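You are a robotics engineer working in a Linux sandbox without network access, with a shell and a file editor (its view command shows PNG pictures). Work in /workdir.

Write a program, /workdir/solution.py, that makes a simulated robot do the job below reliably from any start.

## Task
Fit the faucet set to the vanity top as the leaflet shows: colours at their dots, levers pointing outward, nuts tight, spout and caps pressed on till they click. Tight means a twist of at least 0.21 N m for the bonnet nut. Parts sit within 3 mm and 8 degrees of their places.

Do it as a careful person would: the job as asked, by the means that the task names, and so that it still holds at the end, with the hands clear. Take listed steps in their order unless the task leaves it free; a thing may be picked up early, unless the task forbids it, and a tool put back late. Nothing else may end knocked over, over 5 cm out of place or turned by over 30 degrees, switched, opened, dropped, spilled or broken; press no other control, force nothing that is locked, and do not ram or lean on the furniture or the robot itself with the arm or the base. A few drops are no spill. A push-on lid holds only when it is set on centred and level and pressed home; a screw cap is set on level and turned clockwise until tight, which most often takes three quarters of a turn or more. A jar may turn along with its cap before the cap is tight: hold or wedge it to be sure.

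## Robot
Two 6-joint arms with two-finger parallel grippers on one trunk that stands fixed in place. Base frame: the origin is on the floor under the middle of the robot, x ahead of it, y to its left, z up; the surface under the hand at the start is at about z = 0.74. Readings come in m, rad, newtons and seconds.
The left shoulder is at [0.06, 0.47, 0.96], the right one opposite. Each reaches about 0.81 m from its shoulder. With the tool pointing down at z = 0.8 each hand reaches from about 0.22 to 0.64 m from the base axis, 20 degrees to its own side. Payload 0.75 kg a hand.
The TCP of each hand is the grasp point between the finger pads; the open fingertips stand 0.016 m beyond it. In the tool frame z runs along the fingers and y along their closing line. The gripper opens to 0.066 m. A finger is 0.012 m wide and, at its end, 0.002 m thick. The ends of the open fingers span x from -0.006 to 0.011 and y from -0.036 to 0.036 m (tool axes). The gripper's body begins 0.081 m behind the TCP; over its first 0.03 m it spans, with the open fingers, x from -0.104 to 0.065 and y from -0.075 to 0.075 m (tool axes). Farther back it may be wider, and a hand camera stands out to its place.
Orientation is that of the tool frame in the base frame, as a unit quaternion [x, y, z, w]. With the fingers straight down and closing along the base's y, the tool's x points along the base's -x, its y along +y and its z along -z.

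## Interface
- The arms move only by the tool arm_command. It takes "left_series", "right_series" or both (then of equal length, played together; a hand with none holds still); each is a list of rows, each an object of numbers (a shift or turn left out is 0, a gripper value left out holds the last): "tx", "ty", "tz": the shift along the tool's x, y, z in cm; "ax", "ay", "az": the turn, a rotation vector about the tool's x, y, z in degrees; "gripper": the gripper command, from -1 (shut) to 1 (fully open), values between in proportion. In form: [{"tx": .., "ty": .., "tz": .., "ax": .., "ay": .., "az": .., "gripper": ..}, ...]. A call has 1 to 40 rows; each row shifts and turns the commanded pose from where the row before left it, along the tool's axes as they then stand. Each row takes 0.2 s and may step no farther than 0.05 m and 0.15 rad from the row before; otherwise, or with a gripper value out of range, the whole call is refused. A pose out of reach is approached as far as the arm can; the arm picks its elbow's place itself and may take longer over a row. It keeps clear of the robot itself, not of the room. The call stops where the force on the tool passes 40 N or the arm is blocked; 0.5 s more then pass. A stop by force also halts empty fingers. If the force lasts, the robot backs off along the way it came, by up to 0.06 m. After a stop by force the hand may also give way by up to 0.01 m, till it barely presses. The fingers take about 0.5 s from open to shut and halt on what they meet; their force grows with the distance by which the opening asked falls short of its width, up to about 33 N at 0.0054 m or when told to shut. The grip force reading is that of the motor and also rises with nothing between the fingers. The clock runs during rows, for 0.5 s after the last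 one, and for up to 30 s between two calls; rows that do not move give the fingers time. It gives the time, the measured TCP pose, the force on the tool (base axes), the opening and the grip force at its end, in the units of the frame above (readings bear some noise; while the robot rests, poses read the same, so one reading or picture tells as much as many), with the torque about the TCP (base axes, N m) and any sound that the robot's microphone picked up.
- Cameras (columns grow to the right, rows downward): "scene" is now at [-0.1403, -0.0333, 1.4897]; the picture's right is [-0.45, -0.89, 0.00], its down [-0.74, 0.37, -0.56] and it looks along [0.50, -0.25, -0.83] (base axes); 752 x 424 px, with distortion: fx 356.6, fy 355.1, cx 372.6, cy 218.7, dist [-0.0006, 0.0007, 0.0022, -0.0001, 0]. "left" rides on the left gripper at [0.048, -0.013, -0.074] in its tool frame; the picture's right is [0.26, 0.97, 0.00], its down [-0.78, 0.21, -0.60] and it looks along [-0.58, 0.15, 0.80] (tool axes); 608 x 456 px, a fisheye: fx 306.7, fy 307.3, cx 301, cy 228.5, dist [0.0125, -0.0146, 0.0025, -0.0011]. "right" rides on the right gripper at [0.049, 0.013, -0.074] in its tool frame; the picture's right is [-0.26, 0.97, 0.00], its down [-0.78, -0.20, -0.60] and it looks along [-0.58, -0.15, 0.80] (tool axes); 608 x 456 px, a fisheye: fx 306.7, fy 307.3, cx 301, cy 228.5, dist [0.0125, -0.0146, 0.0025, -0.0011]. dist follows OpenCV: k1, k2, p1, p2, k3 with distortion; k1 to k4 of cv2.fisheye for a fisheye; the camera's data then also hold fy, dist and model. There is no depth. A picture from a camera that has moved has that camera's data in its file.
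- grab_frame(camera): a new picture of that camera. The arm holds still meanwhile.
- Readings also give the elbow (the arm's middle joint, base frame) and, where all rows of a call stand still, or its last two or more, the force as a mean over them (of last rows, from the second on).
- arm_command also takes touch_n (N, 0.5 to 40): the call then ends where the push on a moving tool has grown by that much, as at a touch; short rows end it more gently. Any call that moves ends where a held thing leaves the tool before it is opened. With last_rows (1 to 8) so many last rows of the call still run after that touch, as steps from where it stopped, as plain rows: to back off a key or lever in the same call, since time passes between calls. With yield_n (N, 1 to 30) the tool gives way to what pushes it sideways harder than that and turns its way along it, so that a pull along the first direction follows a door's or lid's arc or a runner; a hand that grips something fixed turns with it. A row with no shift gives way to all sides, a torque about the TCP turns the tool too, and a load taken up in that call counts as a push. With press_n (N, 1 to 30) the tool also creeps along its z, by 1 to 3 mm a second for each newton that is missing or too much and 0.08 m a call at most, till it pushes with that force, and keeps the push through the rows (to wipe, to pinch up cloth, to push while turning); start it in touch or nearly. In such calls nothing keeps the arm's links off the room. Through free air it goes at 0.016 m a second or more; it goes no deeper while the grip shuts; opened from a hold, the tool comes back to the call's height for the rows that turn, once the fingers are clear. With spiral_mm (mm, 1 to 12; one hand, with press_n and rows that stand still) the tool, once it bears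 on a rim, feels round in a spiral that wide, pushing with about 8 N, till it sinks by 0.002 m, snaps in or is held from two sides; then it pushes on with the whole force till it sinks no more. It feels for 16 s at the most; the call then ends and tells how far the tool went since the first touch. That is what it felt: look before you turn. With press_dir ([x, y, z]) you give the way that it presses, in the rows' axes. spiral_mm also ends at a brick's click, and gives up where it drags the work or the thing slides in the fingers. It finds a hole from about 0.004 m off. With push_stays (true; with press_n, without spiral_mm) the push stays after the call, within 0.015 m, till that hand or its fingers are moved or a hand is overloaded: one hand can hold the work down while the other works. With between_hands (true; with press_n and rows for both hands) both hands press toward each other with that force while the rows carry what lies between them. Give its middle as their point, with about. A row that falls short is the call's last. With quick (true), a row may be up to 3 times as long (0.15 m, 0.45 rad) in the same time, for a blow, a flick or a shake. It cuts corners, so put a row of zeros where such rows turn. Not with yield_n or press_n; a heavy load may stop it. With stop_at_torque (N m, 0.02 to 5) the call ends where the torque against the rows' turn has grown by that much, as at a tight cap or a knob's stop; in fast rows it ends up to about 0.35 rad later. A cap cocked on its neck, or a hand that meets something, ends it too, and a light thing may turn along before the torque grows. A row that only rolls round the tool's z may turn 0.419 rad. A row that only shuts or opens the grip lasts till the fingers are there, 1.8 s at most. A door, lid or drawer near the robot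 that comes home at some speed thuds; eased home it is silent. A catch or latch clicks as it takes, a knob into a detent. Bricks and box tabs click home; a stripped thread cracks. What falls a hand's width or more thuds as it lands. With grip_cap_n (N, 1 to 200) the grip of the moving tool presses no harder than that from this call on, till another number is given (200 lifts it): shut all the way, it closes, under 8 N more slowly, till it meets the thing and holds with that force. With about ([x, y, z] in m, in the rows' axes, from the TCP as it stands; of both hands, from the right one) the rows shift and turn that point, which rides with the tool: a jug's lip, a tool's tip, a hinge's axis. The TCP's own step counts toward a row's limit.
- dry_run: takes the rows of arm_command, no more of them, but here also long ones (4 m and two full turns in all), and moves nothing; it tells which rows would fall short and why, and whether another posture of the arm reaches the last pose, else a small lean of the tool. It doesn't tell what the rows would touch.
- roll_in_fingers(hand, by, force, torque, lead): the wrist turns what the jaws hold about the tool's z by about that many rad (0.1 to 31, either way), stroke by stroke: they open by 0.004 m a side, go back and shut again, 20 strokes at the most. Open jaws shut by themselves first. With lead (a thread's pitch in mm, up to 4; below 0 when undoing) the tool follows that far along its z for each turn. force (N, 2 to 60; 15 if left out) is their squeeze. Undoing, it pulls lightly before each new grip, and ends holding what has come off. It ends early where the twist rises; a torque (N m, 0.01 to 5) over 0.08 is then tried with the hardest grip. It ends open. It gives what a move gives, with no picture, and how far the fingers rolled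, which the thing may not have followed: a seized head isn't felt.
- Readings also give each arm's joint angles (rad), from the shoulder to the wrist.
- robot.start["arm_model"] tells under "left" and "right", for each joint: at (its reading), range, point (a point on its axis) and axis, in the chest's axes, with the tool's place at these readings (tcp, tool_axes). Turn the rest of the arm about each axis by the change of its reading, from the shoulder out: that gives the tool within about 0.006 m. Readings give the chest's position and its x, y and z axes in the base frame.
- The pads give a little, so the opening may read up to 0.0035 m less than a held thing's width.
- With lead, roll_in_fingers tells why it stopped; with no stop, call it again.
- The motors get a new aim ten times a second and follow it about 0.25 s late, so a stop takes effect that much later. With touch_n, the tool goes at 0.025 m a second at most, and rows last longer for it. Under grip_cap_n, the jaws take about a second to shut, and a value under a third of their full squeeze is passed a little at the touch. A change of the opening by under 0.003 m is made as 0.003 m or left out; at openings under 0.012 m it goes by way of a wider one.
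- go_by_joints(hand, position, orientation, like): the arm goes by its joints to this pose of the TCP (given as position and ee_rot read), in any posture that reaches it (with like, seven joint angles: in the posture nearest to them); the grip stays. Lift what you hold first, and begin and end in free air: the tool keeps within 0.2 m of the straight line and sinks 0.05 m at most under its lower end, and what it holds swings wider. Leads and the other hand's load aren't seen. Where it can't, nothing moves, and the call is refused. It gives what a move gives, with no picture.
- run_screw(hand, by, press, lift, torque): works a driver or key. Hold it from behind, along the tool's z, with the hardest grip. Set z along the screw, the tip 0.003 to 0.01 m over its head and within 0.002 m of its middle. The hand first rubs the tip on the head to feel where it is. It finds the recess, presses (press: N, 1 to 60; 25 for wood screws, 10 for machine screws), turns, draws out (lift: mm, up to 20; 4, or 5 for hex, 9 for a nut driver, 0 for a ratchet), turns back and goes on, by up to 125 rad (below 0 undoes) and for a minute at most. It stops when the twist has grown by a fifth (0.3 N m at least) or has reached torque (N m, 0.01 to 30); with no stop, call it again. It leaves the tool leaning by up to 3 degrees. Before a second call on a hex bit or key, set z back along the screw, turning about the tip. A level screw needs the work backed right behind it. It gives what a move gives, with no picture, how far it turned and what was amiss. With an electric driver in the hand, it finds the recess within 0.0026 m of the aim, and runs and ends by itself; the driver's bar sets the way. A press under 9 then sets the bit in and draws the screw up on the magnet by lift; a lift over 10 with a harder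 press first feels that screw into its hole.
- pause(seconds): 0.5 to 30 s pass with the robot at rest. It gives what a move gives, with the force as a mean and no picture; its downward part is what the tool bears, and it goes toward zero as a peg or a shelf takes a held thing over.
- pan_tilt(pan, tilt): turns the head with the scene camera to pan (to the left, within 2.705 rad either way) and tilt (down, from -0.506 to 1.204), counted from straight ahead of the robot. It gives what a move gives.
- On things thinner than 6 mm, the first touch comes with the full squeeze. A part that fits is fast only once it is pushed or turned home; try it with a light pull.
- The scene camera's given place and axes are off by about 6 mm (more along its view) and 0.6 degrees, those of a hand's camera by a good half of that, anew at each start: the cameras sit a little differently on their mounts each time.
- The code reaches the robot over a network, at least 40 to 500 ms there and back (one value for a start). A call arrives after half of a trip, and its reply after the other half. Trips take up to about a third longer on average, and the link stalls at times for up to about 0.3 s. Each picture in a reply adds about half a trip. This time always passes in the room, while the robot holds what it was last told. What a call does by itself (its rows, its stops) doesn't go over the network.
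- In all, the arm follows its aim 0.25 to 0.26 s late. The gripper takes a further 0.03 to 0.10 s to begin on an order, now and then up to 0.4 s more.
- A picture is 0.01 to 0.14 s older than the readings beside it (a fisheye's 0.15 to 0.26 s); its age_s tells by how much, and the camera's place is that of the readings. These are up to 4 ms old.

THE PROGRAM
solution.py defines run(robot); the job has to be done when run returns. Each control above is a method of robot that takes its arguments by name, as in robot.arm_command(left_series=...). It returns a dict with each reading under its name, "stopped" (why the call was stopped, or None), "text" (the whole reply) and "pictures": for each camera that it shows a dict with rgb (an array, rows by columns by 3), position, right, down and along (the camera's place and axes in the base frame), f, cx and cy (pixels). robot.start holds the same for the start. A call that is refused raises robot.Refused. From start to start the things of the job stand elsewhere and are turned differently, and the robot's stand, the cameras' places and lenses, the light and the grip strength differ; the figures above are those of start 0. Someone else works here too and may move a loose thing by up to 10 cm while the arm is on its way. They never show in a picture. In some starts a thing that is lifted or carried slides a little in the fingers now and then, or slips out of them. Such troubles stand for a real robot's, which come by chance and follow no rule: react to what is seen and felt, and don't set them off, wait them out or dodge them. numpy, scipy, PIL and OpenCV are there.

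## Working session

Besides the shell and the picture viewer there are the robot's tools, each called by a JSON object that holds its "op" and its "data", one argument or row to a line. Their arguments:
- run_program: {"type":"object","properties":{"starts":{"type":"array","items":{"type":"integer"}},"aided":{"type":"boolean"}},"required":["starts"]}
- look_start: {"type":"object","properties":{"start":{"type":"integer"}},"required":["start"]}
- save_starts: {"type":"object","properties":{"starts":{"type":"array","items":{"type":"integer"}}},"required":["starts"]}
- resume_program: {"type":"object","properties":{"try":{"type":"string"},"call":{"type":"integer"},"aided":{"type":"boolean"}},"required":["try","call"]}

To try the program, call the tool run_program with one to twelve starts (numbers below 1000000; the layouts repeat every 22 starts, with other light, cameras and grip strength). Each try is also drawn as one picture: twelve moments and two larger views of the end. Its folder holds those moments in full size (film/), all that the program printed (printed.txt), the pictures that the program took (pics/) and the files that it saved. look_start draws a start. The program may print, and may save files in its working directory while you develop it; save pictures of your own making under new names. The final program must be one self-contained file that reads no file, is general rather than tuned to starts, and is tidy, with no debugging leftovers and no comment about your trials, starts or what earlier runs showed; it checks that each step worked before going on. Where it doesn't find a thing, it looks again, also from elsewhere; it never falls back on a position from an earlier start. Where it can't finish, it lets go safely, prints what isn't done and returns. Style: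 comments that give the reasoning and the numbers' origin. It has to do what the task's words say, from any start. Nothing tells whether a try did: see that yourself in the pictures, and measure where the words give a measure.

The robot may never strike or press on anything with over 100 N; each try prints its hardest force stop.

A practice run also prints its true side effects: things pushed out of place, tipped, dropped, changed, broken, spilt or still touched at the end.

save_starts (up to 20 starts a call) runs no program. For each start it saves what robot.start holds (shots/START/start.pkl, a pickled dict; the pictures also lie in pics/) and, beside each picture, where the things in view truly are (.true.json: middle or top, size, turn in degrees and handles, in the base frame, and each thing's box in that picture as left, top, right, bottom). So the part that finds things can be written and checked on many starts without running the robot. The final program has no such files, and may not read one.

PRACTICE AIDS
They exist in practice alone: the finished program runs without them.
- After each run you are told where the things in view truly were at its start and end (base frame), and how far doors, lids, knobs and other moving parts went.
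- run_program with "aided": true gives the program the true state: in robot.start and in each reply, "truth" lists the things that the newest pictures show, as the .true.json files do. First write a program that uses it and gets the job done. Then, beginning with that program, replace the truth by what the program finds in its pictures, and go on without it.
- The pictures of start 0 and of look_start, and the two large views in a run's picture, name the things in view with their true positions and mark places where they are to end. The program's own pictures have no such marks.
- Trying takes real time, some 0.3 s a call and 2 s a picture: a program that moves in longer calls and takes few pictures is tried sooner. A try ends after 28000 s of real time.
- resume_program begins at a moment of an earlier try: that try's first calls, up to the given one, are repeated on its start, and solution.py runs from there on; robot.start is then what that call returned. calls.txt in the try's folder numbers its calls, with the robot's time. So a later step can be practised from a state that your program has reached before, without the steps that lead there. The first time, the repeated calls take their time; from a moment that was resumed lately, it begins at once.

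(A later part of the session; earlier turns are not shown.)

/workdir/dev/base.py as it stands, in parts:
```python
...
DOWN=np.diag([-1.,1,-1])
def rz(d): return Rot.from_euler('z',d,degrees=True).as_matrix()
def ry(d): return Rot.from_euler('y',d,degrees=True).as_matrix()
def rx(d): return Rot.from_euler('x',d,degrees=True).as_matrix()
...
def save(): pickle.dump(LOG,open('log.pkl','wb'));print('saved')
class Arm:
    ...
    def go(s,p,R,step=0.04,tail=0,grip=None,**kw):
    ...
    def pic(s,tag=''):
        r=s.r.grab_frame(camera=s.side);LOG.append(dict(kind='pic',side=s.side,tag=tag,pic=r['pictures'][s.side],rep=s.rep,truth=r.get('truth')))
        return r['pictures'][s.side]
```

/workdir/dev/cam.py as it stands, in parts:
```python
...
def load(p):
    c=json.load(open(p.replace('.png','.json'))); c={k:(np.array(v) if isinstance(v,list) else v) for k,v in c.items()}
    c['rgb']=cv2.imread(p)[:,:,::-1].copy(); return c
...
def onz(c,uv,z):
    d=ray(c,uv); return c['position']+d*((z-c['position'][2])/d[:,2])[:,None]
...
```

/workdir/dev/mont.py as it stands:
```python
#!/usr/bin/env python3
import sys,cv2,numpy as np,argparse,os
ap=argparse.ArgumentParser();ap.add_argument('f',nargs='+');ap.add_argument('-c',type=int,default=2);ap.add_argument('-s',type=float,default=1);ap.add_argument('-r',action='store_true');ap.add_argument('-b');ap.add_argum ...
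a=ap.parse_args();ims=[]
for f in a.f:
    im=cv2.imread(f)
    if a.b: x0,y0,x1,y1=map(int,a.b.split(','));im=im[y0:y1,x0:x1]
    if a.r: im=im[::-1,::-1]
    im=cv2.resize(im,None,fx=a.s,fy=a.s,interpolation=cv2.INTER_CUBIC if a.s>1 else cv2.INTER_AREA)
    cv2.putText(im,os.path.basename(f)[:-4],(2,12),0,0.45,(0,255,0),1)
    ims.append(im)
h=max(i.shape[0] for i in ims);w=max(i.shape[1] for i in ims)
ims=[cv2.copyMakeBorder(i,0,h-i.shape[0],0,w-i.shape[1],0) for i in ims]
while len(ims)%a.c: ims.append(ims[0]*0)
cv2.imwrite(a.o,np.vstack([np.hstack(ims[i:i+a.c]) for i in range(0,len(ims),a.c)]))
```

```bash
cd /workdir; cat > dev/kin.py <<'E'
import numpy as np
from scipy.spatial.transform import Rotation as Rot
def rod(v):
    t=np.linalg.norm(v)
    if t<1e-12: return np.eye(3)
    k=v/t;K=np.array([[0,-k[2],k[1]],[k[2],0,-k[0]],[-k[1],k[0],0]]);return np.eye(3)+np.sin(t)*K+(1-np.cos(t))*K@K
def logR(R): return Rot.from_matrix(R).as_rotvec()
IDX=[0,1,3,4,5,6]
class Kin:
    def __init__(s,start,side):
        m=start['arm_model'][side];o=np.array([0,0,0.96])
        s.at=np.array(m['at'])[IDX];s.pt=np.array(m['point'])[IDX]+o;s.ax=np.array(m['axis'])[IDX];s.ax/=np.linalg.norm(s.ax,axis=1)[:,None]
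        s.tcp=np.array(m['tcp'])+o;u,_,v=np.linalg.svd(np.array(m['tool_axes']).T);s.R=u@v;s.rng=np.array(m['range'])[IDX]
    def fk(s,q):
        R=np.eye(3);t=np.zeros(3);A=[];P=[]
        for i in range(6):
            A.append(R@s.ax[i]);P.append(R@s.pt[i]+t)
            r=rod(s.ax[i]*(q[i]-s.at[i]));t=t+R@(s.pt[i]-r@s.pt[i]);R=R@r
        p=R@s.tcp+t;A=np.array(A);P=np.array(P);s.A=A;s.P=P
        return p,R@s.R,np.vstack([np.cross(A,p-P).T,A.T])
    def ik(s,p,R,q):
        q=np.array(q,float)
        for i in range(60):
            a,B,J=s.fk(q);e=np.r_[p-a,logR(R@B.T)]
            if np.linalg.norm(e)<1e-7:break
            d=J.T@np.linalg.solve(J@J.T+1e-6*np.eye(6),e);q+=d*min(1,0.3/np.abs(d).max())
        return q
E
cat > dev/a1.py <<'E'
import sys,pickle,glob;sys.path.insert(0,'/workdir/dev')
from kin import *
import cv2
np.set_printoptions(precision=2,suppress=True,linewidth=200)
L=pickle.load(open(glob.glob('runs/005*/log.pkl')[0],'rb'))
k=Kin(L[0]['rep'],'right');E=[];T=[];Q=[];C=[];D=[]
for e in L[1:]:
    r=e['rep'];q=np.array(r['right_joint angles'])[IDX]
    qm=k.ik(np.array(r['right_position']),Rot.from_quat(r['right_ee_rot']).as_matrix(),q)
    qc=k.ik(e['p'],e['R'],q);J=k.fk(q)[2];tau=J.T@np.r_[r['right_force'],r['right_ft_torque']]
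    E.append((qc-q)*1000);T.append(tau);Q.append(q);C.append(qc);D.append((qm-q)*1000)
E=np.array(E);T=np.array(T);print(np.mean(D,0),np.std(D,0))
for j in range(6):
    c=np.polyfit(T[:,j],E[:,j],1);print(j,c,np.std(E[:,j]-np.polyval(c,T[:,j])),T[:,j].min(),T[:,j].max(),E[:,j].min(),E[:,j].max())
for i in list(range(0,30)): print(i,(np.array(C[i])-C[i-1])*1000,E[i].round(0),T[i])
E
python3 dev/a1.py; python3 -c "import matplotlib" ; which gcc g++ cc
```

```text
[-0.   -0.08 -0.15 -0.16  0.17 -0.31] [0.74 0.87 1.08 0.75 1.5  0.93]
0 [-4.67  2.05] 3.1899914107617584 -0.5345109243392756 0.6146176067504325 -4.227209054577353 7.769025690997466
1 [ 0.72 -4.56] 8.834380436861984 -1.2749295454824137 2.00904789759005 -20.3961266021791 10.053486558677966
2 [-2.46 -2.37] 3.192297782746841 -4.138606208639324 3.5935781463116987 -13.499161392350745 9.358241338018214
3 [ 1.11 -7.67] 1.0466637242747707 -0.2526148761990548 0.3181609706521158 -8.923480515131965 -2.9491875979737916
4 [2.  0.8] 2.2332865610565427 -2.6162591645767552 2.07894858597143 -5.614262761377331 6.563985409957951
5 [-70.18   1.49] 2.395568527437659 -0.06012980893967648 0.049839106471599094 -5.053221746943059 6.158686323267104
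0 [ 0.  0. -0. -0.  0. -0.] [ 8. -1.  1. -9. -1.  2.] [ 0.04 -0.96 -1.82  0.13 -0.61  0.01]
1 [ 427.75   49.04 -237.05    4.97  189.48  426.72] [-2.  7. -8. -3.  4. -0.] [-0.    0.51  3.15  0.04  1.98 -0.02]
2 [-427.75  -49.04  237.05   -4.97 -189.48 -426.72] [ 8. -1.  4. -8. -3.  2.] [-0.06 -1.1  -1.66  0.04 -0.38  0.02]
3 [ 427.75   49.04 -237.05    4.97  189.48  426.72] [-2.  6. -4. -3.  2.  2.] [ 0.03  1.    3.59  0.02  2.08 -0.03]
4 [-427.75  -49.04  237.05   -4.97 -189.48 -426.72] [ 1.  1.  1. -8. -3. -3.] [-0.2  -1.02 -2.02 -0.04 -0.7   0.01]
5 [ 427.75   49.04 -237.05    4.97  189.48  426.72] [-2.  7. -6. -3.  2.  2.] [0.13 1.11 3.3  0.12 1.77 0.04]
6 [-427.75  -49.04  237.05   -4.97 -189.48 -426.72] [-1. -6.  9. -8. -4. -5.] [-0.3  -0.86 -1.82 -0.07 -0.66  0.04]
7 [ 0. -0.  0. -0. -0.  0.] [-1. -6.  9. -8. -4. -3.] [-0.12 -1.07 -1.7  -0.02 -0.41  0.01]
8 [ 0.  0. -0. -0.  0.  0.] [-1. -6.  8. -8. -4. -3.] [ 0.27 -0.55 -1.51  0.18 -0.57  0.04]
9 [0. 0. 0. 0. 0. 0.] [-1. -6.  8. -8. -4. -3.] [ 0.13 -0.79 -1.42  0.1  -0.41  0.02]
10 [0. 0. 0. 0. 0. 0.] [-1. -6.  8. -8. -4. -3.] [ 0.23 -0.4  -1.19  0.11 -0.5  -0.01]
11 [-2.2   5.88 -8.24 -0.02  2.35 -2.21] [-3.  0. -2. -8. -0. -3.] [ 0.29 -0.24  0.15  0.16  0.39  0.01]
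12 [-2.18  5.9  -8.31 -0.02  2.39 -2.19] [-2.  6. -8. -8.  2. -2.] [ 0.51  0.81  3.31  0.25  1.99 -0.01]
13 [-2.16  5.92 -8.37 -0.02  2.44 -2.17] [ -1.   7. -10.  -8.   5.  -3.] [-0.16  0.91  3.41 -0.06  1.87  0.02]
14 [-2.14  5.94 -8.43 -0.02  2.48 -2.15] [ -1.   8. -10.  -8.   6.  -2.] [-0.39  0.47  2.99 -0.11  1.71  0.05]
15 [-2.12  5.96 -8.49 -0.02  2.52 -2.14] [ -1.   8. -12.  -8.   7.  -2.] [-0.17  1.04  3.51 -0.04  1.79  0.01]
16 [-2.11  5.98 -8.56 -0.02  2.56 -2.12] [-2.  9. -9. -8.  4. -2.] [-0.12  0.9   3.41 -0.03  1.79  0.01]
17 [-2.09  6.01 -8.62 -0.02  2.6  -2.1 ] [ -4.  10. -11.  -8.   5.  -2.] [0.14 0.57 3.22 0.1  1.81 0.03]
18 [ 2.09 -6.01  8.62  0.02 -2.6   2.1 ] [-2.  4. -2. -8.  2. -0.] [ 0.12 -0.35  0.82  0.05  0.78  0.01]
19 [ 2.11 -5.98  8.56  0.02 -2.56  2.12] [-0. -2.  5. -8. -0.  2.] [-0.27 -1.03 -2.02 -0.06 -0.8   0.01]
20 [ 2.12 -5.96  8.49  0.02 -2.52  2.14] [ 2. -8.  3. -8. -3.  2.] [ 0.06 -0.85 -2.67  0.02 -1.25 -0.02]
21 [ 2.14 -5.94  8.43  0.02 -2.48  2.15] [  3. -14.   0.  -8.  -0.   2.] [-0.16 -0.17 -3.27 -0.09 -2.05 -0.01]
22 [ 2.16 -5.92  8.37  0.02 -2.44  2.17] [  5. -17.   4.  -8.  -3.   3.] [-0.32  0.16 -3.44 -0.15 -2.41 -0.  ]
23 [ 2.18 -5.9   8.31  0.02 -2.39  2.19] [  8. -19.   3.  -8.  -1.   5.] [-0.53 -0.27 -4.14 -0.25 -2.62 -0.01]
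24 [ 2.2  -5.88  8.24  0.02 -2.35  2.21] [  6. -20.   4.  -8.  -3.   6.] [-0.32 -0.22 -3.8  -0.16 -2.42 -0.04]
25 [ 2.22 -5.86  8.19  0.02 -2.31  2.23] [  5. -20.   4.  -8.  -3.   3.] [-0.09  0.1  -3.49 -0.08 -2.36 -0.03]
26 [ 2.24 -5.84  8.13  0.02 -2.27  2.25] [  5. -19.   4.  -8.  -1.   5.] [-0.37  0.33 -3.2  -0.2  -2.2  -0.03]
27 [ 2.26 -5.82  8.07  0.02 -2.24  2.26] [  5. -19.   8.  -8.  -3.   6.] [ 0.21 -0.06 -3.57  0.1  -2.37 -0.02]
28 [ -6.71  17.52 -24.38  -0.06   6.82  -6.74] [ -1.  -2. -12.  -8.   3.  -1.] [0.01 1.17 2.16 0.01 0.81 0.03]
29 [ 4.3   3.02 -4.24  0.05  1.24  4.28] [ 3.  1. -9. -8.  3.  3.] [-0.31  1.09  2.43 -0.15  0.96 -0.01]Traceback (most recent call last):
  File "<string>", line 1, in <module>
    import matplotlib
ModuleNotFoundError: No module named 'matplotlib'
which: no gcc in (/usr/local/sbin:/usr/local/bin:/usr/sbin:/usr/bin:/sbin:/bin)
which: no g++ in (/usr/local/sbin:/usr/local/bin:/usr/sbin:/usr/bin:/sbin:/bin)
which: no cc in (/usr/local/sbin:/usr/local/bin:/usr/sbin:/usr/bin:/sbin:/bin)
```

```bash
cd /workdir; cat > solution.py <<'E'
import sys;sys.path.insert(0,'/workdir/dev')
from base import *
def run(robot):
    sys.stdout=open('out.txt','w')
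    a=Arm(robot,'right');b=Arm(robot,'left')
    def az(arm,p): return np.degrees(np.arctan2(p[1]-(0.47 if arm.side=='left' else -0.47),p[0]-0.06))
    def view(arm,p,tag,tilt=0,back=0.0,up=0.035,yaw=0,hi=0.93):
        R=rz(az(arm,p)+yaw)@ry(-tilt)@DOWN
        t=np.array(p)+rz(az(arm,p)+yaw)@[-back,0,up]
        arm.go([t[0],t[1],max(hi,t[2])],R);arm.go(t,R,tail=2);arm.pic(tag);arm.go([t[0],t[1],max(hi,t[2])],R)
    a.go([0.33,-0.62,1.0],DOWN,tail=2);a.pic('surveyR')
    a.go([0.5,-0.62,1.0],DOWN,tail=2);a.pic('surveyR2')
    view(a,[0.528,-0.6,0.775],'lever',hi=0.98,back=0.01)
    view(a,[0.528,-0.6,0.775],'lever',hi=0.98,tilt=25,back=0.05,up=0.04)
    view(a,[0.557,-0.704,0.83],'spout',hi=0.98,tilt=10,back=0.14,up=0.06,yaw=-30)
    view(a,[0.557,-0.704,0.9],'spout',hi=0.98,back=0.0,up=0.04)
    view(a,[0.34,-0.662,0.786],'bell',hi=0.98,back=0.01)
    view(a,[0.342,-0.769,0.76],'stopper',tilt=20,back=0.06,up=0.045,yaw=-20)
    view(a,[0.235,-0.691,0.753],'cap',up=0.02,back=0.01)
    a.go([0.33,-0.62,1.0],DOWN)
    view(b,[0.362,0.064,0.76],'bell',tilt=25,back=0.06,up=0.04)
    view(b,[0.294,0.074,0.758],'sleeve',up=0.025,back=0.01)
    view(b,[0.23,0.096,0.748],'ring',up=0.03,back=0.01)
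    view(b,[0.362,-0.069,0.758],'nut',up=0.025,back=0.02,tilt=20)
    view(b,[0.334,0.164,0.753],'cap',up=0.02,back=0.02,tilt=30)
    view(b,[0.522,0.088,0.8],'cart',up=0.02,back=0.04,tilt=35,yaw=35)
    view(b,[0.49,0.037,0.8],'pin',up=0.03,back=0.04,tilt=35,yaw=20)
    save();sys.stdout.flush()
E
```

```text
(no output)
```

{"op": "run_program", "data": {
  "starts": [0]
}}

```text
start 0: the program ran to its end; ended at 85 s after 61 calls; force stops 0; side effects: none; picture: runs/006_start0/film.png
truly, at the start (base frame, m): red-banded cartridge middle [0.458, -0.014, 0.782], turned -122.0 degrees; handle bell middle [0.362, 0.064, 0.763], turned -74.0 degrees; faucet lever middle [0.528, -0.6, 0.766], turned -97.0 degrees; blue-banded cartridge middle [0.522, 0.088, 0.782], turned -122.0 degrees; handle bell middle [0.34, -0.662, 0.763], turned -75.0 degrees; faucet lever middle [0.607, -0.61, 0.766], turned -97.0 degrees; base ring middle [0.238, -0.037, 0.744], turned -73.0 degrees; base ring middle [0.294, -0.549, 0.744], turned -91.0 degrees; base ring middle [0.23, 0.096, 0.744], turned -101.0 degrees; seal sleeve middle [0.294, 0.074, 0.749], turned -76.0 degrees; lift pin middle [0.49, 0.037, 0.79], turned -122.0 degrees; drain stopper middle [0.342, -0.769, 0.762], turned -77.0 degrees; bonnet nut middle [0.362, -0.069, 0.749], turned -70.0 degrees; red index cap middle [0.235, -0.691, 0.747], turned -88.0 degrees; blue index cap middle [0.334, 0.164, 0.747], turned -57.0 degrees; faucet spout middle [0.557, -0.704, 0.829], turned -97.0 degrees
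truly, at the end (base frame, m): red-banded cartridge middle [0.458, -0.014, 0.782], turned -122.0 degrees; handle bell middle [0.362, 0.064, 0.763], turned -74.0 degrees; faucet lever middle [0.528, -0.6, 0.766], turned -97.0 degrees; blue-banded cartridge middle [0.522, 0.088, 0.782], turned -122.0 degrees; handle bell middle [0.34, -0.662, 0.763], turned -75.0 degrees; faucet lever middle [0.607, -0.61, 0.766], turned -97.0 degrees; base ring middle [0.238, -0.037, 0.744], turned -73.0 degrees; base ring middle [0.294, -0.549, 0.744], turned -91.0 degrees; base ring middle [0.23, 0.096, 0.744], turned -101.0 degrees; seal sleeve middle [0.294, 0.074, 0.749], turned -76.0 degrees; lift pin middle [0.49, 0.037, 0.79], turned -122.0 degrees; drain stopper middle [0.342, -0.769, 0.762], turned -77.0 degrees; bonnet nut middle [0.362, -0.069, 0.749], turned -70.0 degrees; red index cap middle [0.235, -0.691, 0.747], turned -88.0 degrees; bonnet nut middle [0.209, -0.528, 0.749], turned -110.0 degrees; blue index cap middle [0.334, 0.164, 0.747], turned -57.0 degrees
```

```bash
cd /workdir/runs/006*/pics; F=$(ls *.png | grep -v ^000); echo $F; ../../../dev/mont.py -r -c 3 -s 0.85 $(echo $F | cut -d' ' -f1-6);  ../../../dev/mont.py -r -c 5 -s 1.3 -b 180,50,420,330 -o /workdir/pics/m2.png $(echo $F | cut -d' ' -f7-)
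```

```text
002_right.png 005_right.png 008_right.png 013_right.png 018_right.png 023_right.png 028_right.png 033_right.png 038_right.png 044_left.png 049_left.png 054_left.png 059_left.png 064_left.png 069_left.png 074_left.png
```

View /workdir/pics/m1.png

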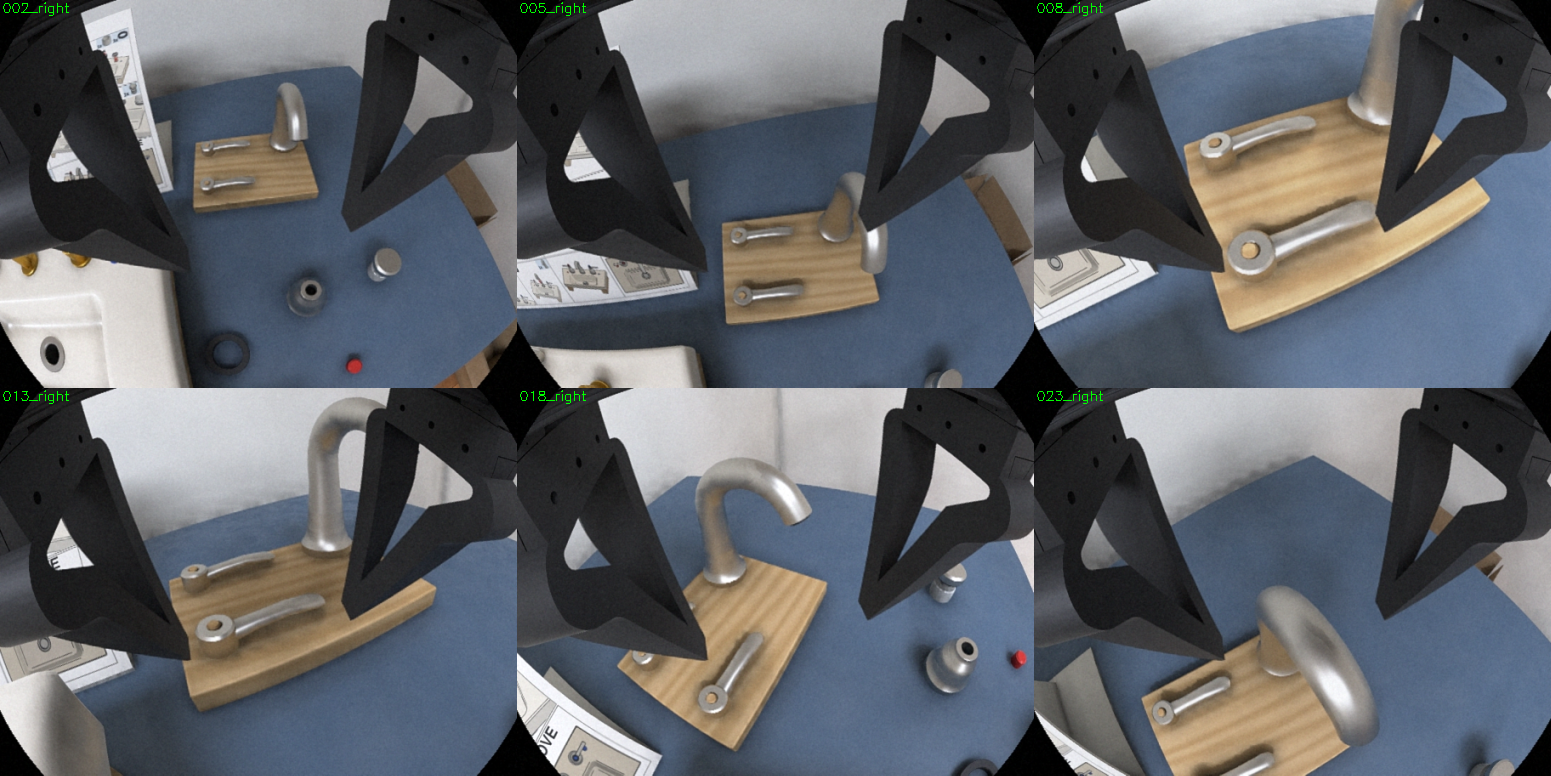

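View /workdir/pics/m2.png

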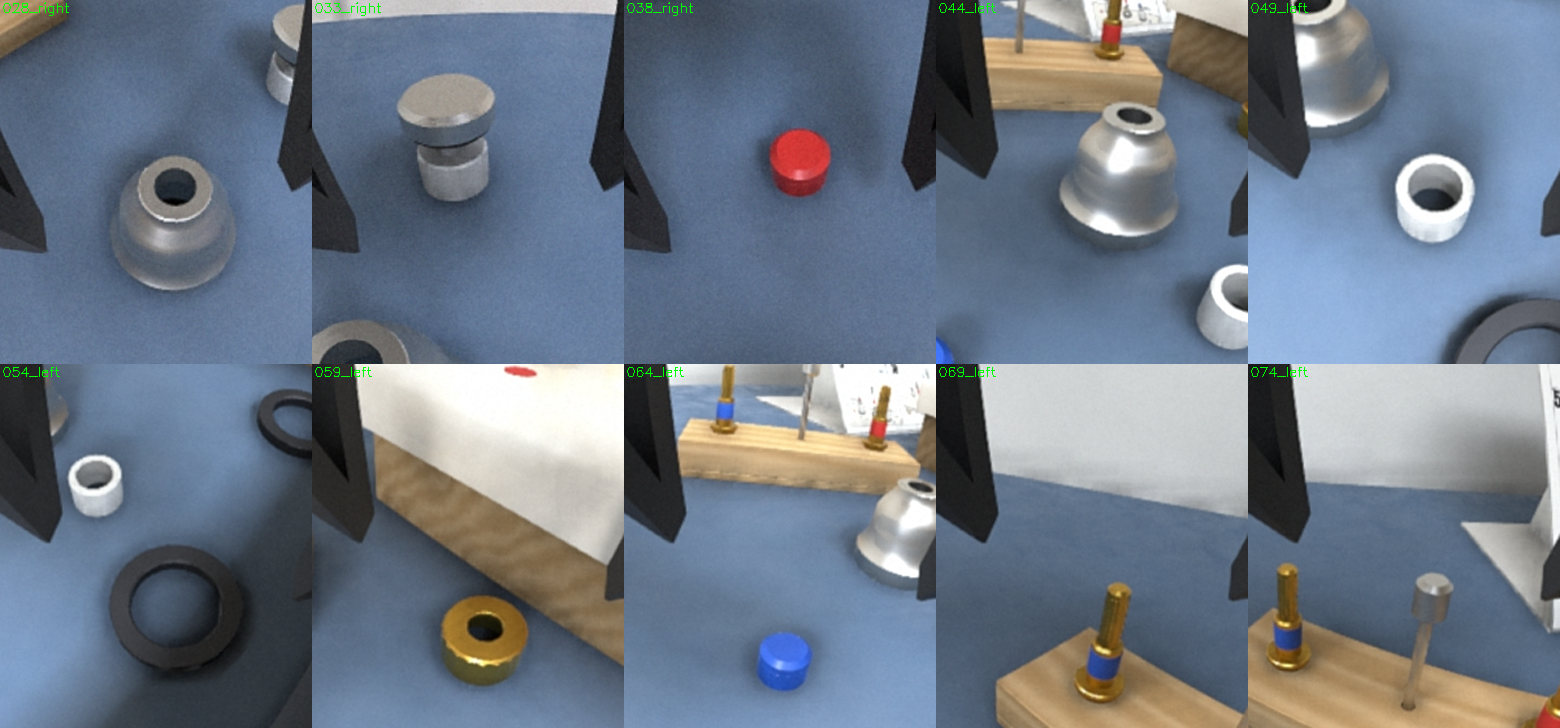

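```bash
cd /workdir; cat > dev/a2.py <<'E'
import sys;sys.path.insert(0,'dev')
from cam import *
import pickle,glob
np.set_printoptions(precision=2)
LS=np.array([.06,.47]);RS=np.array([.06,-.47])
allT={}
canv=[]
for s in range(24):
    T={}
    for f in glob.glob(f'shots/{s}/pics/*.true.json'):
        for t in json.load(open(f))['things']: T[(t['name'],tuple(t['centre']))]=t
    T=list(T.values());allT[s]=T
    # dots
    dots={'r':[],'b':[]}
    for cam in ('scene','right','left'):
        c=load(f'shots/{s}/pics/000_{cam}.png');im=c['rgb'].astype(float)
        for k,m in (('r',(im[...,0]>1.7*im[...,1])&(im[...,0]>1.7*im[...,2])&(im[...,1]<1.3*im[...,2])&(im[...,0]>80)),('b',(im[...,2]>1.45*im[...,1])&(im[...,2]>1.5*im[...,0])&(im[...,2]>90))):
            n,l,st,ce=cv2.connectedComponentsWithStats(m.astype(np.uint8))
            for i in range(1,n):
                mm=(l==i).astype(np.uint8);ring=cv2.dilate(mm,np.ones((9,9)))-cv2.dilate(mm,np.ones((5,5)))
                if np.percentile(im[ring>0].min(1),20)>140:
                    p=onz(c,ce[i],0.84)[0]
                    if 0.3<p[0]<0.62 and -0.6<p[1]<0.2: dots[k].append((st[i,4],p[:2]))
    d={k:(max(v,key=lambda x:x[0])[1] if v else np.array([np.nan]*2)) for k,v in dots.items()}
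    out=f'{s:2d} red{d["r"]} blue{d["b"]} '
    for n in ('red-banded cartridge','lift pin','blue-banded cartridge','faucet spout','faucet lever'):
        for t in T:
            if t['name']==n:
                p=np.array(t['centre'][:2]);out+=f'| {n[:3] if n[0]!="f" else n[7:10]} '+(f'L{np.linalg.norm(p-LS):.2f} ' if n[0]!='f' else '')+f'R{np.linalg.norm(p-RS):.2f}'
    print(out)
    im=np.full((200,390,3),255,np.uint8);f=lambda p:(int((0.42-p[1])*300),int((0.8-p[0])*300))
    for S in (LS,RS): cv2.circle(im,f(S),180,(200,200,200))
    for t in T:
        col=(0,0,255) if 'red' in t['name'] else (255,0,0) if 'blue' in t['name'] else (0,160,200) if 'nut' in t['name'] else (0,0,0) if 'ring' in t['name'] else (120,120,120)
        cv2.circle(im,f(t['centre']),int(min(t['size'][:2])*150),col,-1 if 'ring' not in t['name'] and 'block' not in t['name'] else 1)
    for k in d:
        if np.isfinite(d[k][0]): cv2.drawMarker(im,f(d[k]),(0,0,255) if k=='r' else (255,0,0),0,8)
    cv2.putText(im,str(s),(3,15),0,.5,0);cv2.rectangle(im,(0,0),(389,199),0);canv.append(im)
cv2.imwrite('pics/m1.png',np.vstack([np.hstack(canv[i:i+4]) for i in range(0,24,4)]))
pickle.dump(allT,open('dev/truth.pkl','wb'))
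E
python3 dev/a2.py
```

```text
 0 red[ 0.41 -0.15] blue[ 0.41 -0.43] | red L0.63 R0.61| lif L0.61 R0.66| blu L0.60 R0.72| spo R0.55| lev R0.49| lev R0.56
 1 red[nan nan] blue[nan nan] | red L0.67 R0.82| lif L0.63 R0.86| blu L0.60 R0.90| lev R0.49| lev R0.57
 2 red[ 0.45 -0.01] blue[nan nan] | red L0.62 R0.82| lif L0.59 R0.87| blu L0.58 R0.92| lev R0.48| lev R0.55
 3 red[ 0.52 -0.16] blue[ 0.48 -0.39] | red L0.67 R0.72| lif L0.65 R0.78| blu L0.65 R0.83| spo R0.60| lev R0.51| lev R0.57
 4 red[ 0.53 -0.09] blue[ 0.55 -0.4 ] | red L0.68 R0.78| lif L0.68 R0.84| blu L0.68 R0.90| lev R0.60| lev R0.67
 5 red[ 0.45 -0.02] blue[ 0.47 -0.32] | red L0.58 R0.75| lif L0.54 R0.80| blu L0.50 R0.84| lev R0.46| lev R0.55
 6 red[ 0.46 -0.08] blue[nan nan] | red L0.67 R0.71| lif L0.61 R0.73| blu L0.56 R0.76| spo R0.46| lev R0.42| lev R0.50
 7 red[0.44 0.01] blue[ 0.47 -0.29] | red L0.64 R0.82| lif L0.61 R0.86| blu L0.59 R0.91| lev R0.44| lev R0.52
 8 red[ 0.39 -0.15] blue[nan nan] | red L0.71 R0.65| lif L0.67 R0.70| blu L0.64 R0.75| spo R0.52| lev R0.41
 9 red[ 0.45 -0.09] blue[ 0.46 -0.39] | red L0.64 R0.71| lif L0.60 R0.76| blu L0.56 R0.80| lev R0.42| lev R0.50
10 red[ 0.45 -0.09] blue[ 0.45 -0.39] | red L0.67 R0.66| lif L0.65 R0.72| blu L0.64 R0.78| spo R0.52| lev R0.44| lev R0.51
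11 red[ 0.42 -0.16] blue[ 0.43 -0.45] | red L0.66 R0.64| lif L0.63 R0.70| blu L0.61 R0.75| spo R0.48| lev R0.40| lev R0.48
12 red[ 0.45 -0.19] blue[ 0.44 -0.5 ] | red L0.81 R0.59| lif L0.76 R0.62| blu L0.71 R0.65| lev R0.45| lev R0.52
13 red[ 0.45 -0.11] blue[nan nan] | red L0.65 R0.70| lif L0.64 R0.75| blu L0.63 R0.81| spo R0.58| lev R0.52| lev R0.60
14 red[ 0.51 -0.05] blue[ 0.49 -0.34] | red L0.68 R0.79| lif L0.65 R0.83| blu L0.62 R0.88| lev R0.55| lev R0.63
15 red[ 0.47 -0.08] blue[nan nan] | red L0.62 R0.71| lif L0.58 R0.76| blu L0.55 R0.80| spo R0.53| lev R0.51| lev R0.58
16 red[ 0.47 -0.19] blue[ 0.46 -0.48] | red L0.83 R0.61| lif L0.77 R0.63| blu L0.72 R0.65| spo R0.58| lev R0.53| lev R0.61
17 red[ 0.48 -0.09] blue[ 0.45 -0.37] | red L0.67 R0.75| lif L0.63 R0.79| blu L0.59 R0.83| spo R0.51| lev R0.44| lev R0.52
18 red[ 0.46 -0.21] blue[nan nan] | red L0.75 R0.59| lif L0.69 R0.62| blu L0.64 R0.65| spo R0.56| lev R0.51
19 red[ 0.46 -0.2 ] blue[ 0.46 -0.5 ] | red L0.71 R0.69| lif L0.65 R0.70| blu L0.59 R0.72| lev R0.56| lev R0.63
20 red[ 0.41 -0.15] blue[ 0.4  -0.43] | red L0.70 R0.67| lif L0.67 R0.72| blu L0.64 R0.77| spo R0.52| lev R0.43| lev R0.49
21 red[ 0.46 -0.11] blue[ 0.46 -0.39] | red L0.69 R0.68| lif L0.66 R0.73| blu L0.63 R0.78| spo R0.54| lev R0.49| lev R0.57
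22 red[ 0.41 -0.14] blue[ 0.41 -0.43] | red L0.63 R0.61| lif L0.61 R0.66| blu L0.60 R0.72| spo R0.55| lev R0.49| lev R0.56
23 red[ 0.49 -0.03] blue[nan nan] | red L0.67 R0.82| lif L0.63 R0.86| blu L0.60 R0.90| spo R0.55| lev R0.49| lev R0.57
```

View /workdir/pics/m1.png

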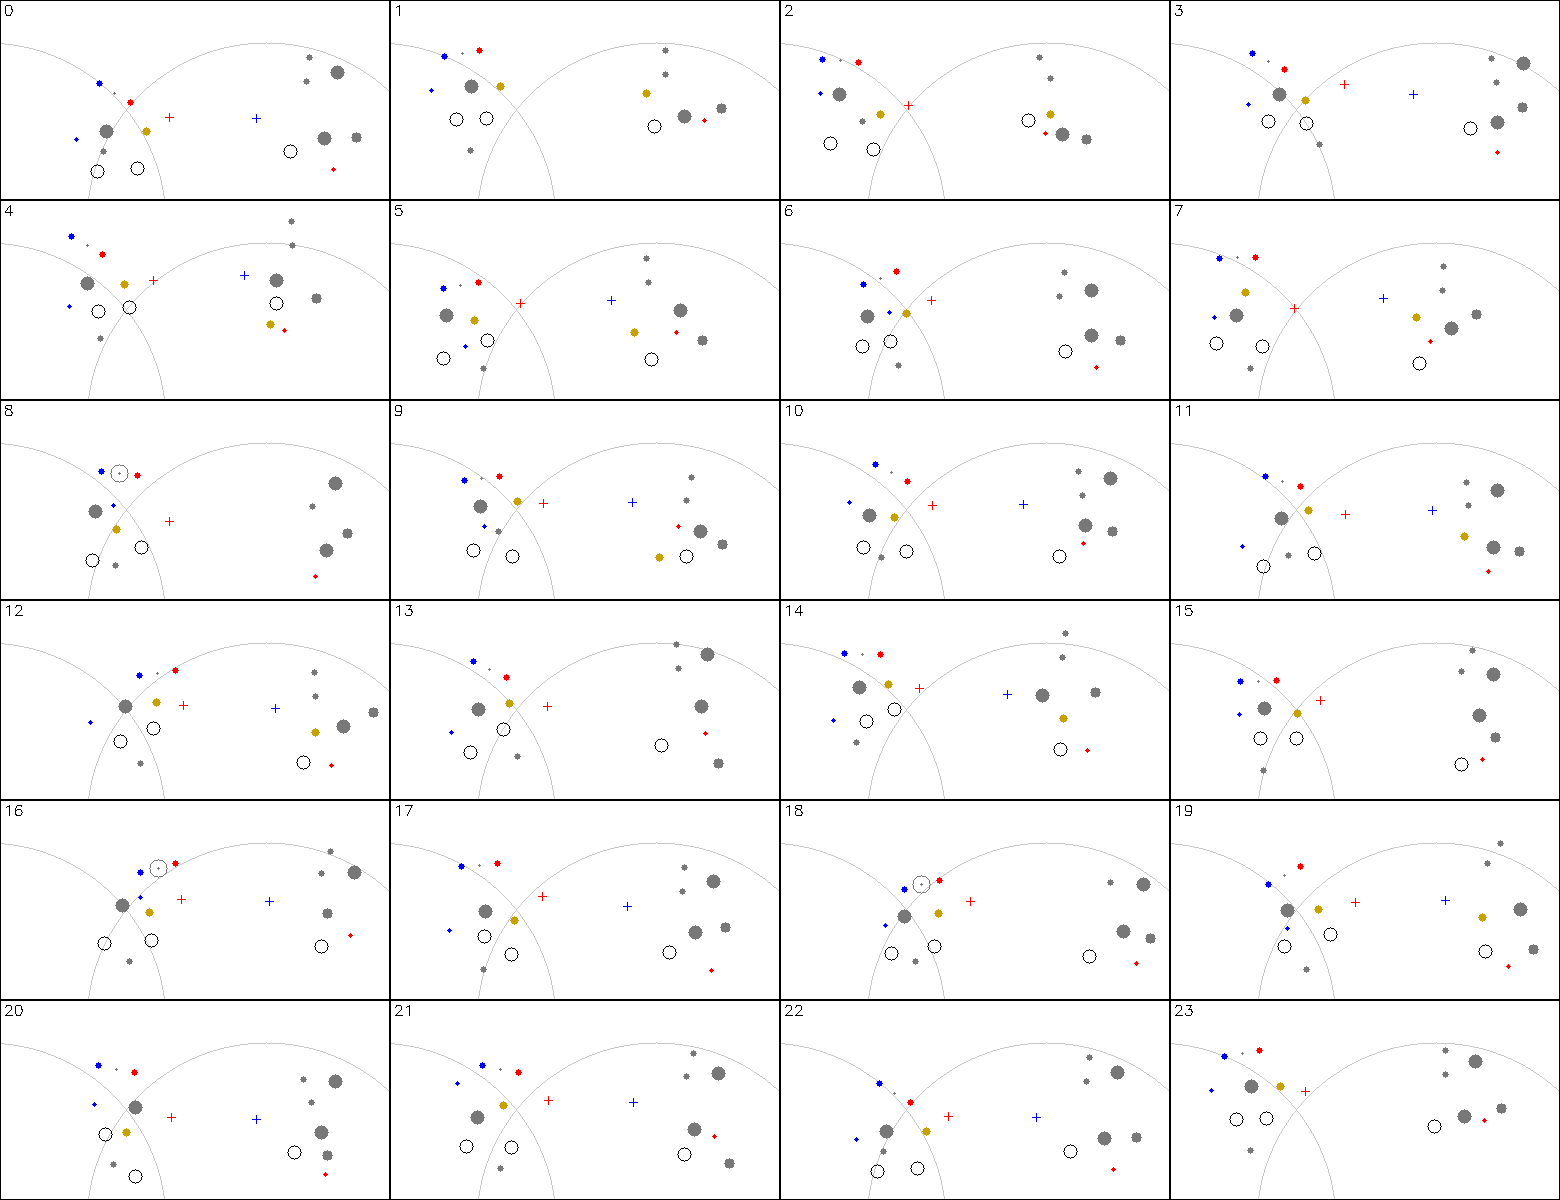

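```bash
cd /workdir; cat > solution.py <<'E'
import sys;sys.path.insert(0,'/workdir/dev')
from base import *
from kin import *
def run(robot):
    sys.stdout=open('out.txt','w')
    a=Arm(robot,'right');b=Arm(robot,'left');k=Kin(robot.start,'right')
    rng=np.random.default_rng(1)
    b.go([0.33,0.3,1.05],DOWN)
    p0=np.array([0.36,-0.29,0.98])
    # same pose from different sides
    for d,R in [([0.04,0,0],DOWN),([-0.04,0,0],DOWN),([0,0.04,0],DOWN),([0,-0.04,0],DOWN),([0,0,0.04],DOWN),([0,0,-0.04],DOWN),([0,0,0],rz(15)@DOWN),([0,0,0],rz(-15)@DOWN),([0,0,0],rx(15)@DOWN),([0,0,0],rx(-15)@DOWN),([0,0,0],ry(15)@DOWN),([0,0,0],ry(-15)@DOWN)]:
        a.go(p0+d,R);a.go(p0,DOWN,tail=2);a.pic('rep')
    n=0
    while n<48:
        p=np.array([rng.uniform(0.27,0.52),rng.uniform(-0.55,-0.05),rng.uniform(0.95,1.08)])
        yaw=np.degrees(np.arctan2(-0.29-p[1],0.75-p[0]))+rng.uniform(-35,35)
        R=rz(yaw)@ry(-rng.uniform(-8,30))@rx(rng.uniform(-15,15))@DOWN
        q=k.ik(p,R,k.at)
        if np.linalg.norm(k.fk(q)[0]-p)>1e-4 or q[2]>2.6: continue
        a.go(p,R,tail=2);a.pic('rnd');n+=1
    # gripper seen by the other hand
    a.go([0.33,-0.1,1.05],DOWN)
    b.go([0.33,0.1,1.12],rz(-90)@ry(-55)@DOWN,tail=2);b.pic('grip')
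    a.go([0.33,-0.1,1.05],rz(90)@DOWN,tail=2);b.pic('grip')
    a.go([0.33,-0.1,1.05],rz(-90)@DOWN,tail=2);b.pic('grip')
    for g in (0.5,0,-0.5,-1):
        a.go(a.cp,a.cR,tail=4,grip=g);a.pic('fingers')
    b.pic('grip')
    save();sys.stdout.flush()
E
```

```text
(no output)
```

{"op": "run_program", "data": {
  "starts": [0,22]
}}

```text
start 0: the program ran to its end; ended at 204 s after 149 calls; force stops 0; side effects: none; picture: runs/007_start0/film.png
truly, at the start (base frame, m): red-banded cartridge middle [0.458, -0.014, 0.782], turned -122.0 degrees; handle bell middle [0.362, 0.064, 0.763], turned -74.0 degrees; faucet lever middle [0.528, -0.6, 0.766], turned -97.0 degrees; blue-banded cartridge middle [0.522, 0.088, 0.782], turned -122.0 degrees; handle bell middle [0.34, -0.662, 0.763], turned -75.0 degrees; faucet lever middle [0.607, -0.61, 0.766], turned -97.0 degrees; base ring middle [0.238, -0.037, 0.744], turned -73.0 degrees; base ring middle [0.294, -0.549, 0.744], turned -91.0 degrees; base ring middle [0.23, 0.096, 0.744], turned -101.0 degrees; seal sleeve middle [0.294, 0.074, 0.749], turned -76.0 degrees; lift pin middle [0.49, 0.037, 0.79], turned -122.0 degrees; drain stopper middle [0.342, -0.769, 0.762], turned -77.0 degrees; bonnet nut middle [0.362, -0.069, 0.749], turned -70.0 degrees; red index cap middle [0.235, -0.691, 0.747], turned -88.0 degrees; blue index cap middle [0.334, 0.164, 0.747], turned -57.0 degrees; faucet spout middle [0.557, -0.704, 0.829], turned -97.0 degrees
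truly, at the end (base frame, m): red-banded cartridge middle [0.458, -0.014, 0.782], turned -122.0 degrees; handle bell middle [0.362, 0.064, 0.763], turned -74.0 degrees; faucet lever middle [0.528, -0.6, 0.766], turned -97.0 degrees; blue-banded cartridge middle [0.522, 0.088, 0.782], turned -122.0 degrees; handle bell middle [0.34, -0.662, 0.763], turned -75.0 degrees; faucet lever middle [0.607, -0.61, 0.766], turned -97.0 degrees; base ring middle [0.238, -0.037, 0.744], turned -73.0 degrees; base ring middle [0.294, -0.549, 0.744], turned -91.0 degrees; base ring middle [0.23, 0.096, 0.744], turned -101.0 degrees; seal sleeve middle [0.294, 0.074, 0.749], turned -76.0 degrees; lift pin middle [0.49, 0.037, 0.79], turned -122.0 degrees; drain stopper middle [0.342, -0.769, 0.762], turned -77.0 degrees; bonnet nut middle [0.362, -0.069, 0.749], turned -70.0 degrees; red index cap middle [0.235, -0.691, 0.747], turned -88.0 degrees; blue index cap middle [0.334, 0.164, 0.747], turned -57.0 degrees; faucet spout middle [0.557, -0.704, 0.829], turned -97.0 degrees

start 22: the program ran to its end; ended at 172 s after 149 calls; force stops 0; side effects: none; picture: runs/007_start22/film.png
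truly, at the start (base frame, m): red-banded cartridge middle [0.458, -0.014, 0.782], turned -122.0 degrees; handle bell middle [0.362, 0.064, 0.763], turned -74.0 degrees; faucet lever middle [0.528, -0.6, 0.766], turned -97.0 degrees; blue-banded cartridge middle [0.522, 0.088, 0.782], turned -122.0 degrees; handle bell middle [0.34, -0.662, 0.763], turned -75.0 degrees; faucet lever middle [0.607, -0.61, 0.766], turned -97.0 degrees; base ring middle [0.238, -0.037, 0.744], turned -73.0 degrees; base ring middle [0.294, -0.549, 0.744], turned -91.0 degrees; base ring middle [0.23, 0.096, 0.744], turned -101.0 degrees; seal sleeve middle [0.294, 0.074, 0.749], turned -76.0 degrees; lift pin middle [0.49, 0.037, 0.79], turned -122.0 degrees; drain stopper middle [0.342, -0.769, 0.762], turned -77.0 degrees; bonnet nut middle [0.362, -0.069, 0.749], turned -70.0 degrees; red index cap middle [0.235, -0.691, 0.747], turned -88.0 degrees; blue index cap middle [0.334, 0.164, 0.747], turned -57.0 degrees; faucet spout middle [0.557, -0.704, 0.829], turned -97.0 degrees
truly, at the end (base frame, m): red-banded cartridge middle [0.458, -0.014, 0.782], turned -122.0 degrees; handle bell middle [0.362, 0.064, 0.763], turned -74.0 degrees; faucet lever middle [0.528, -0.6, 0.766], turned -97.0 degrees; blue-banded cartridge middle [0.522, 0.088, 0.782], turned -122.0 degrees; handle bell middle [0.34, -0.662, 0.763], turned -75.0 degrees; faucet lever middle [0.607, -0.61, 0.766], turned -97.0 degrees; base ring middle [0.238, -0.037, 0.744], turned -73.0 degrees; base ring middle [0.294, -0.549, 0.744], turned -91.0 degrees; base ring middle [0.23, 0.096, 0.744], turned -101.0 degrees; seal sleeve middle [0.294, 0.074, 0.749], turned -76.0 degrees; lift pin middle [0.49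, 0.037, 0.79], turned -122.0 degrees; drain stopper middle [0.342, -0.769, 0.762], turned -77.0 degrees; bonnet nut middle [0.362, -0.069, 0.749], turned -70.0 degrees; red index cap middle [0.235, -0.691, 0.747], turned -88.0 degrees; blue index cap middle [0.334, 0.164, 0.747], turned -57.0 degrees; faucet spout middle [0.557, -0.704, 0.829], turned -97.0 degrees
```

```bash
cd /workdir/runs/007*/pics; ls -l --time-style=full-iso ../../00[78]*/log.pkl; ../../../dev/mont.py -r -c 2 -s 1 $(ls *left.png | tail -4)
```

```text
bash: cd: too many arguments
ls: cannot access '../../00[78]*/log.pkl': No such file or directory
ls: cannot access '*left.png': No such file or directory
bash: ../../../dev/mont.py: No such file or directory
```

View /workdir/pics/m1.png

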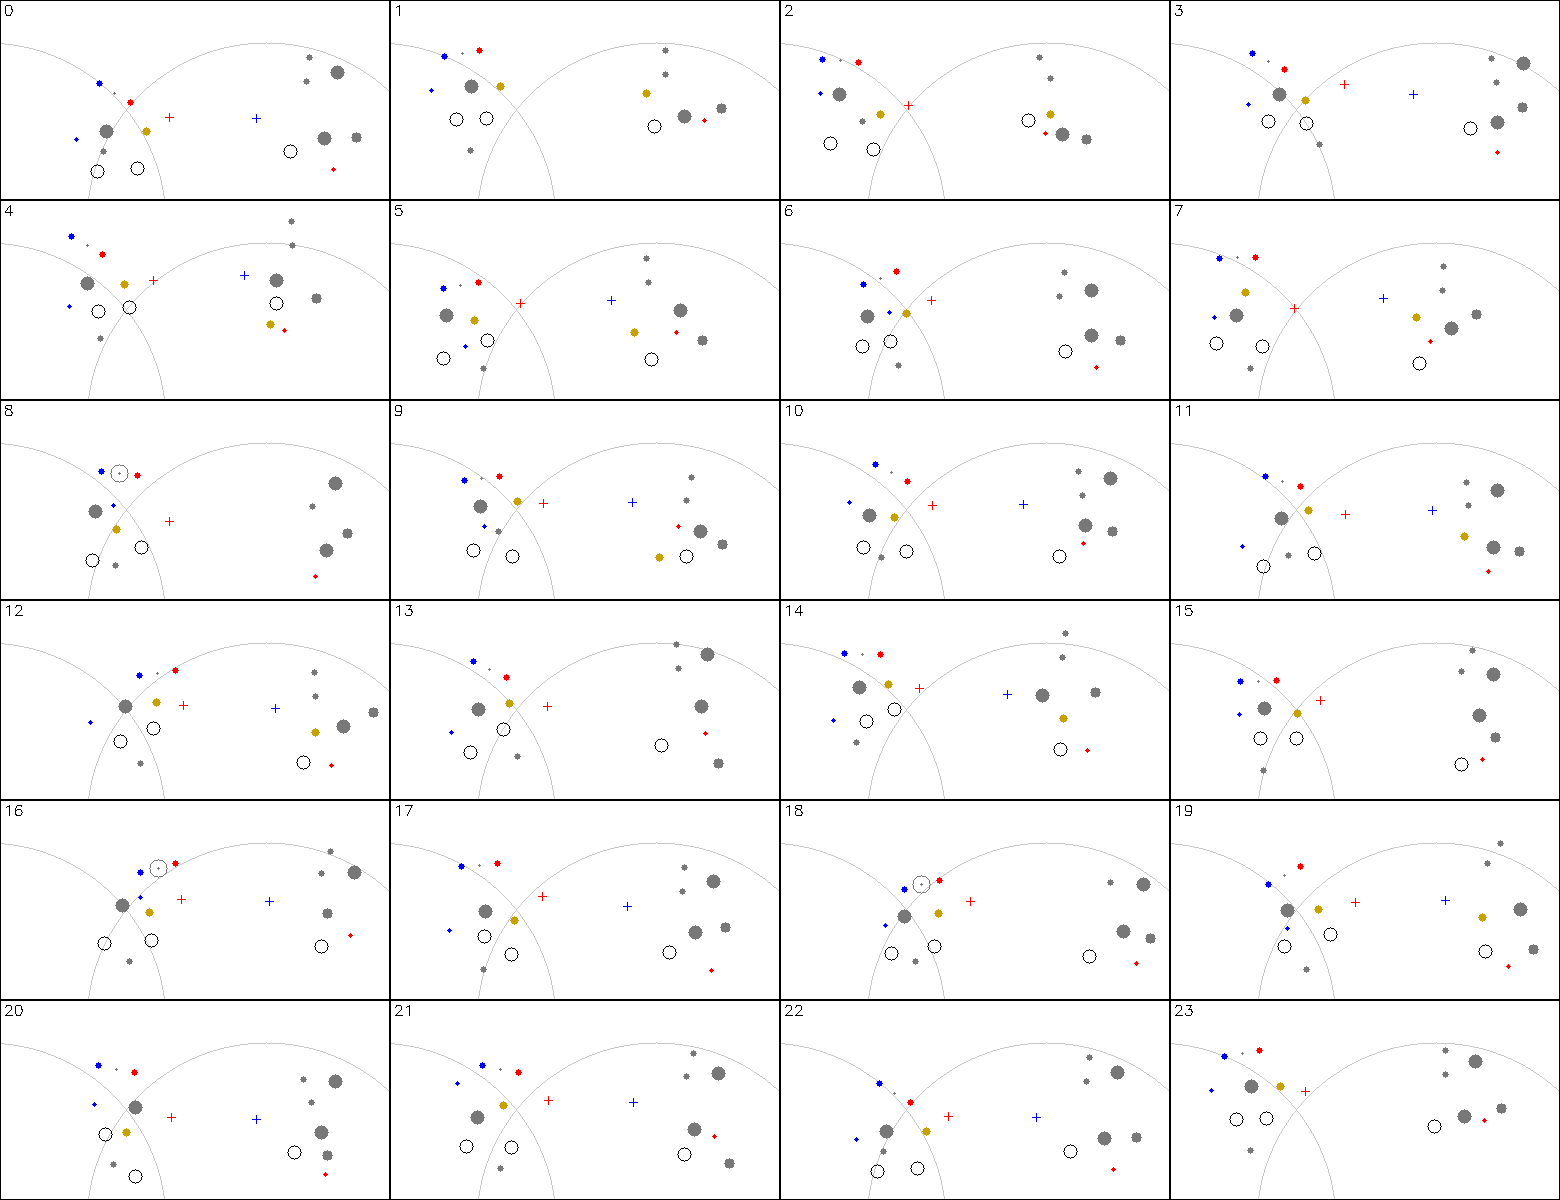

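```bash
cd /workdir/runs/007_start0/pics; ls -l --time-style=full-iso ../../007*/log.pkl; ../../../dev/mont.py -r -c 2 -s 0.9 $(ls *left.png | tail -4)
```

```text
-rw-r--r-- 1 agent agent 56809300 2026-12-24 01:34:26.730025672 +0000 ../../007_start0/log.pkl
-rw-r--r-- 1 agent agent 56808804 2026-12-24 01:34:09.226026458 +0000 ../../007_start22/log.pkl
```

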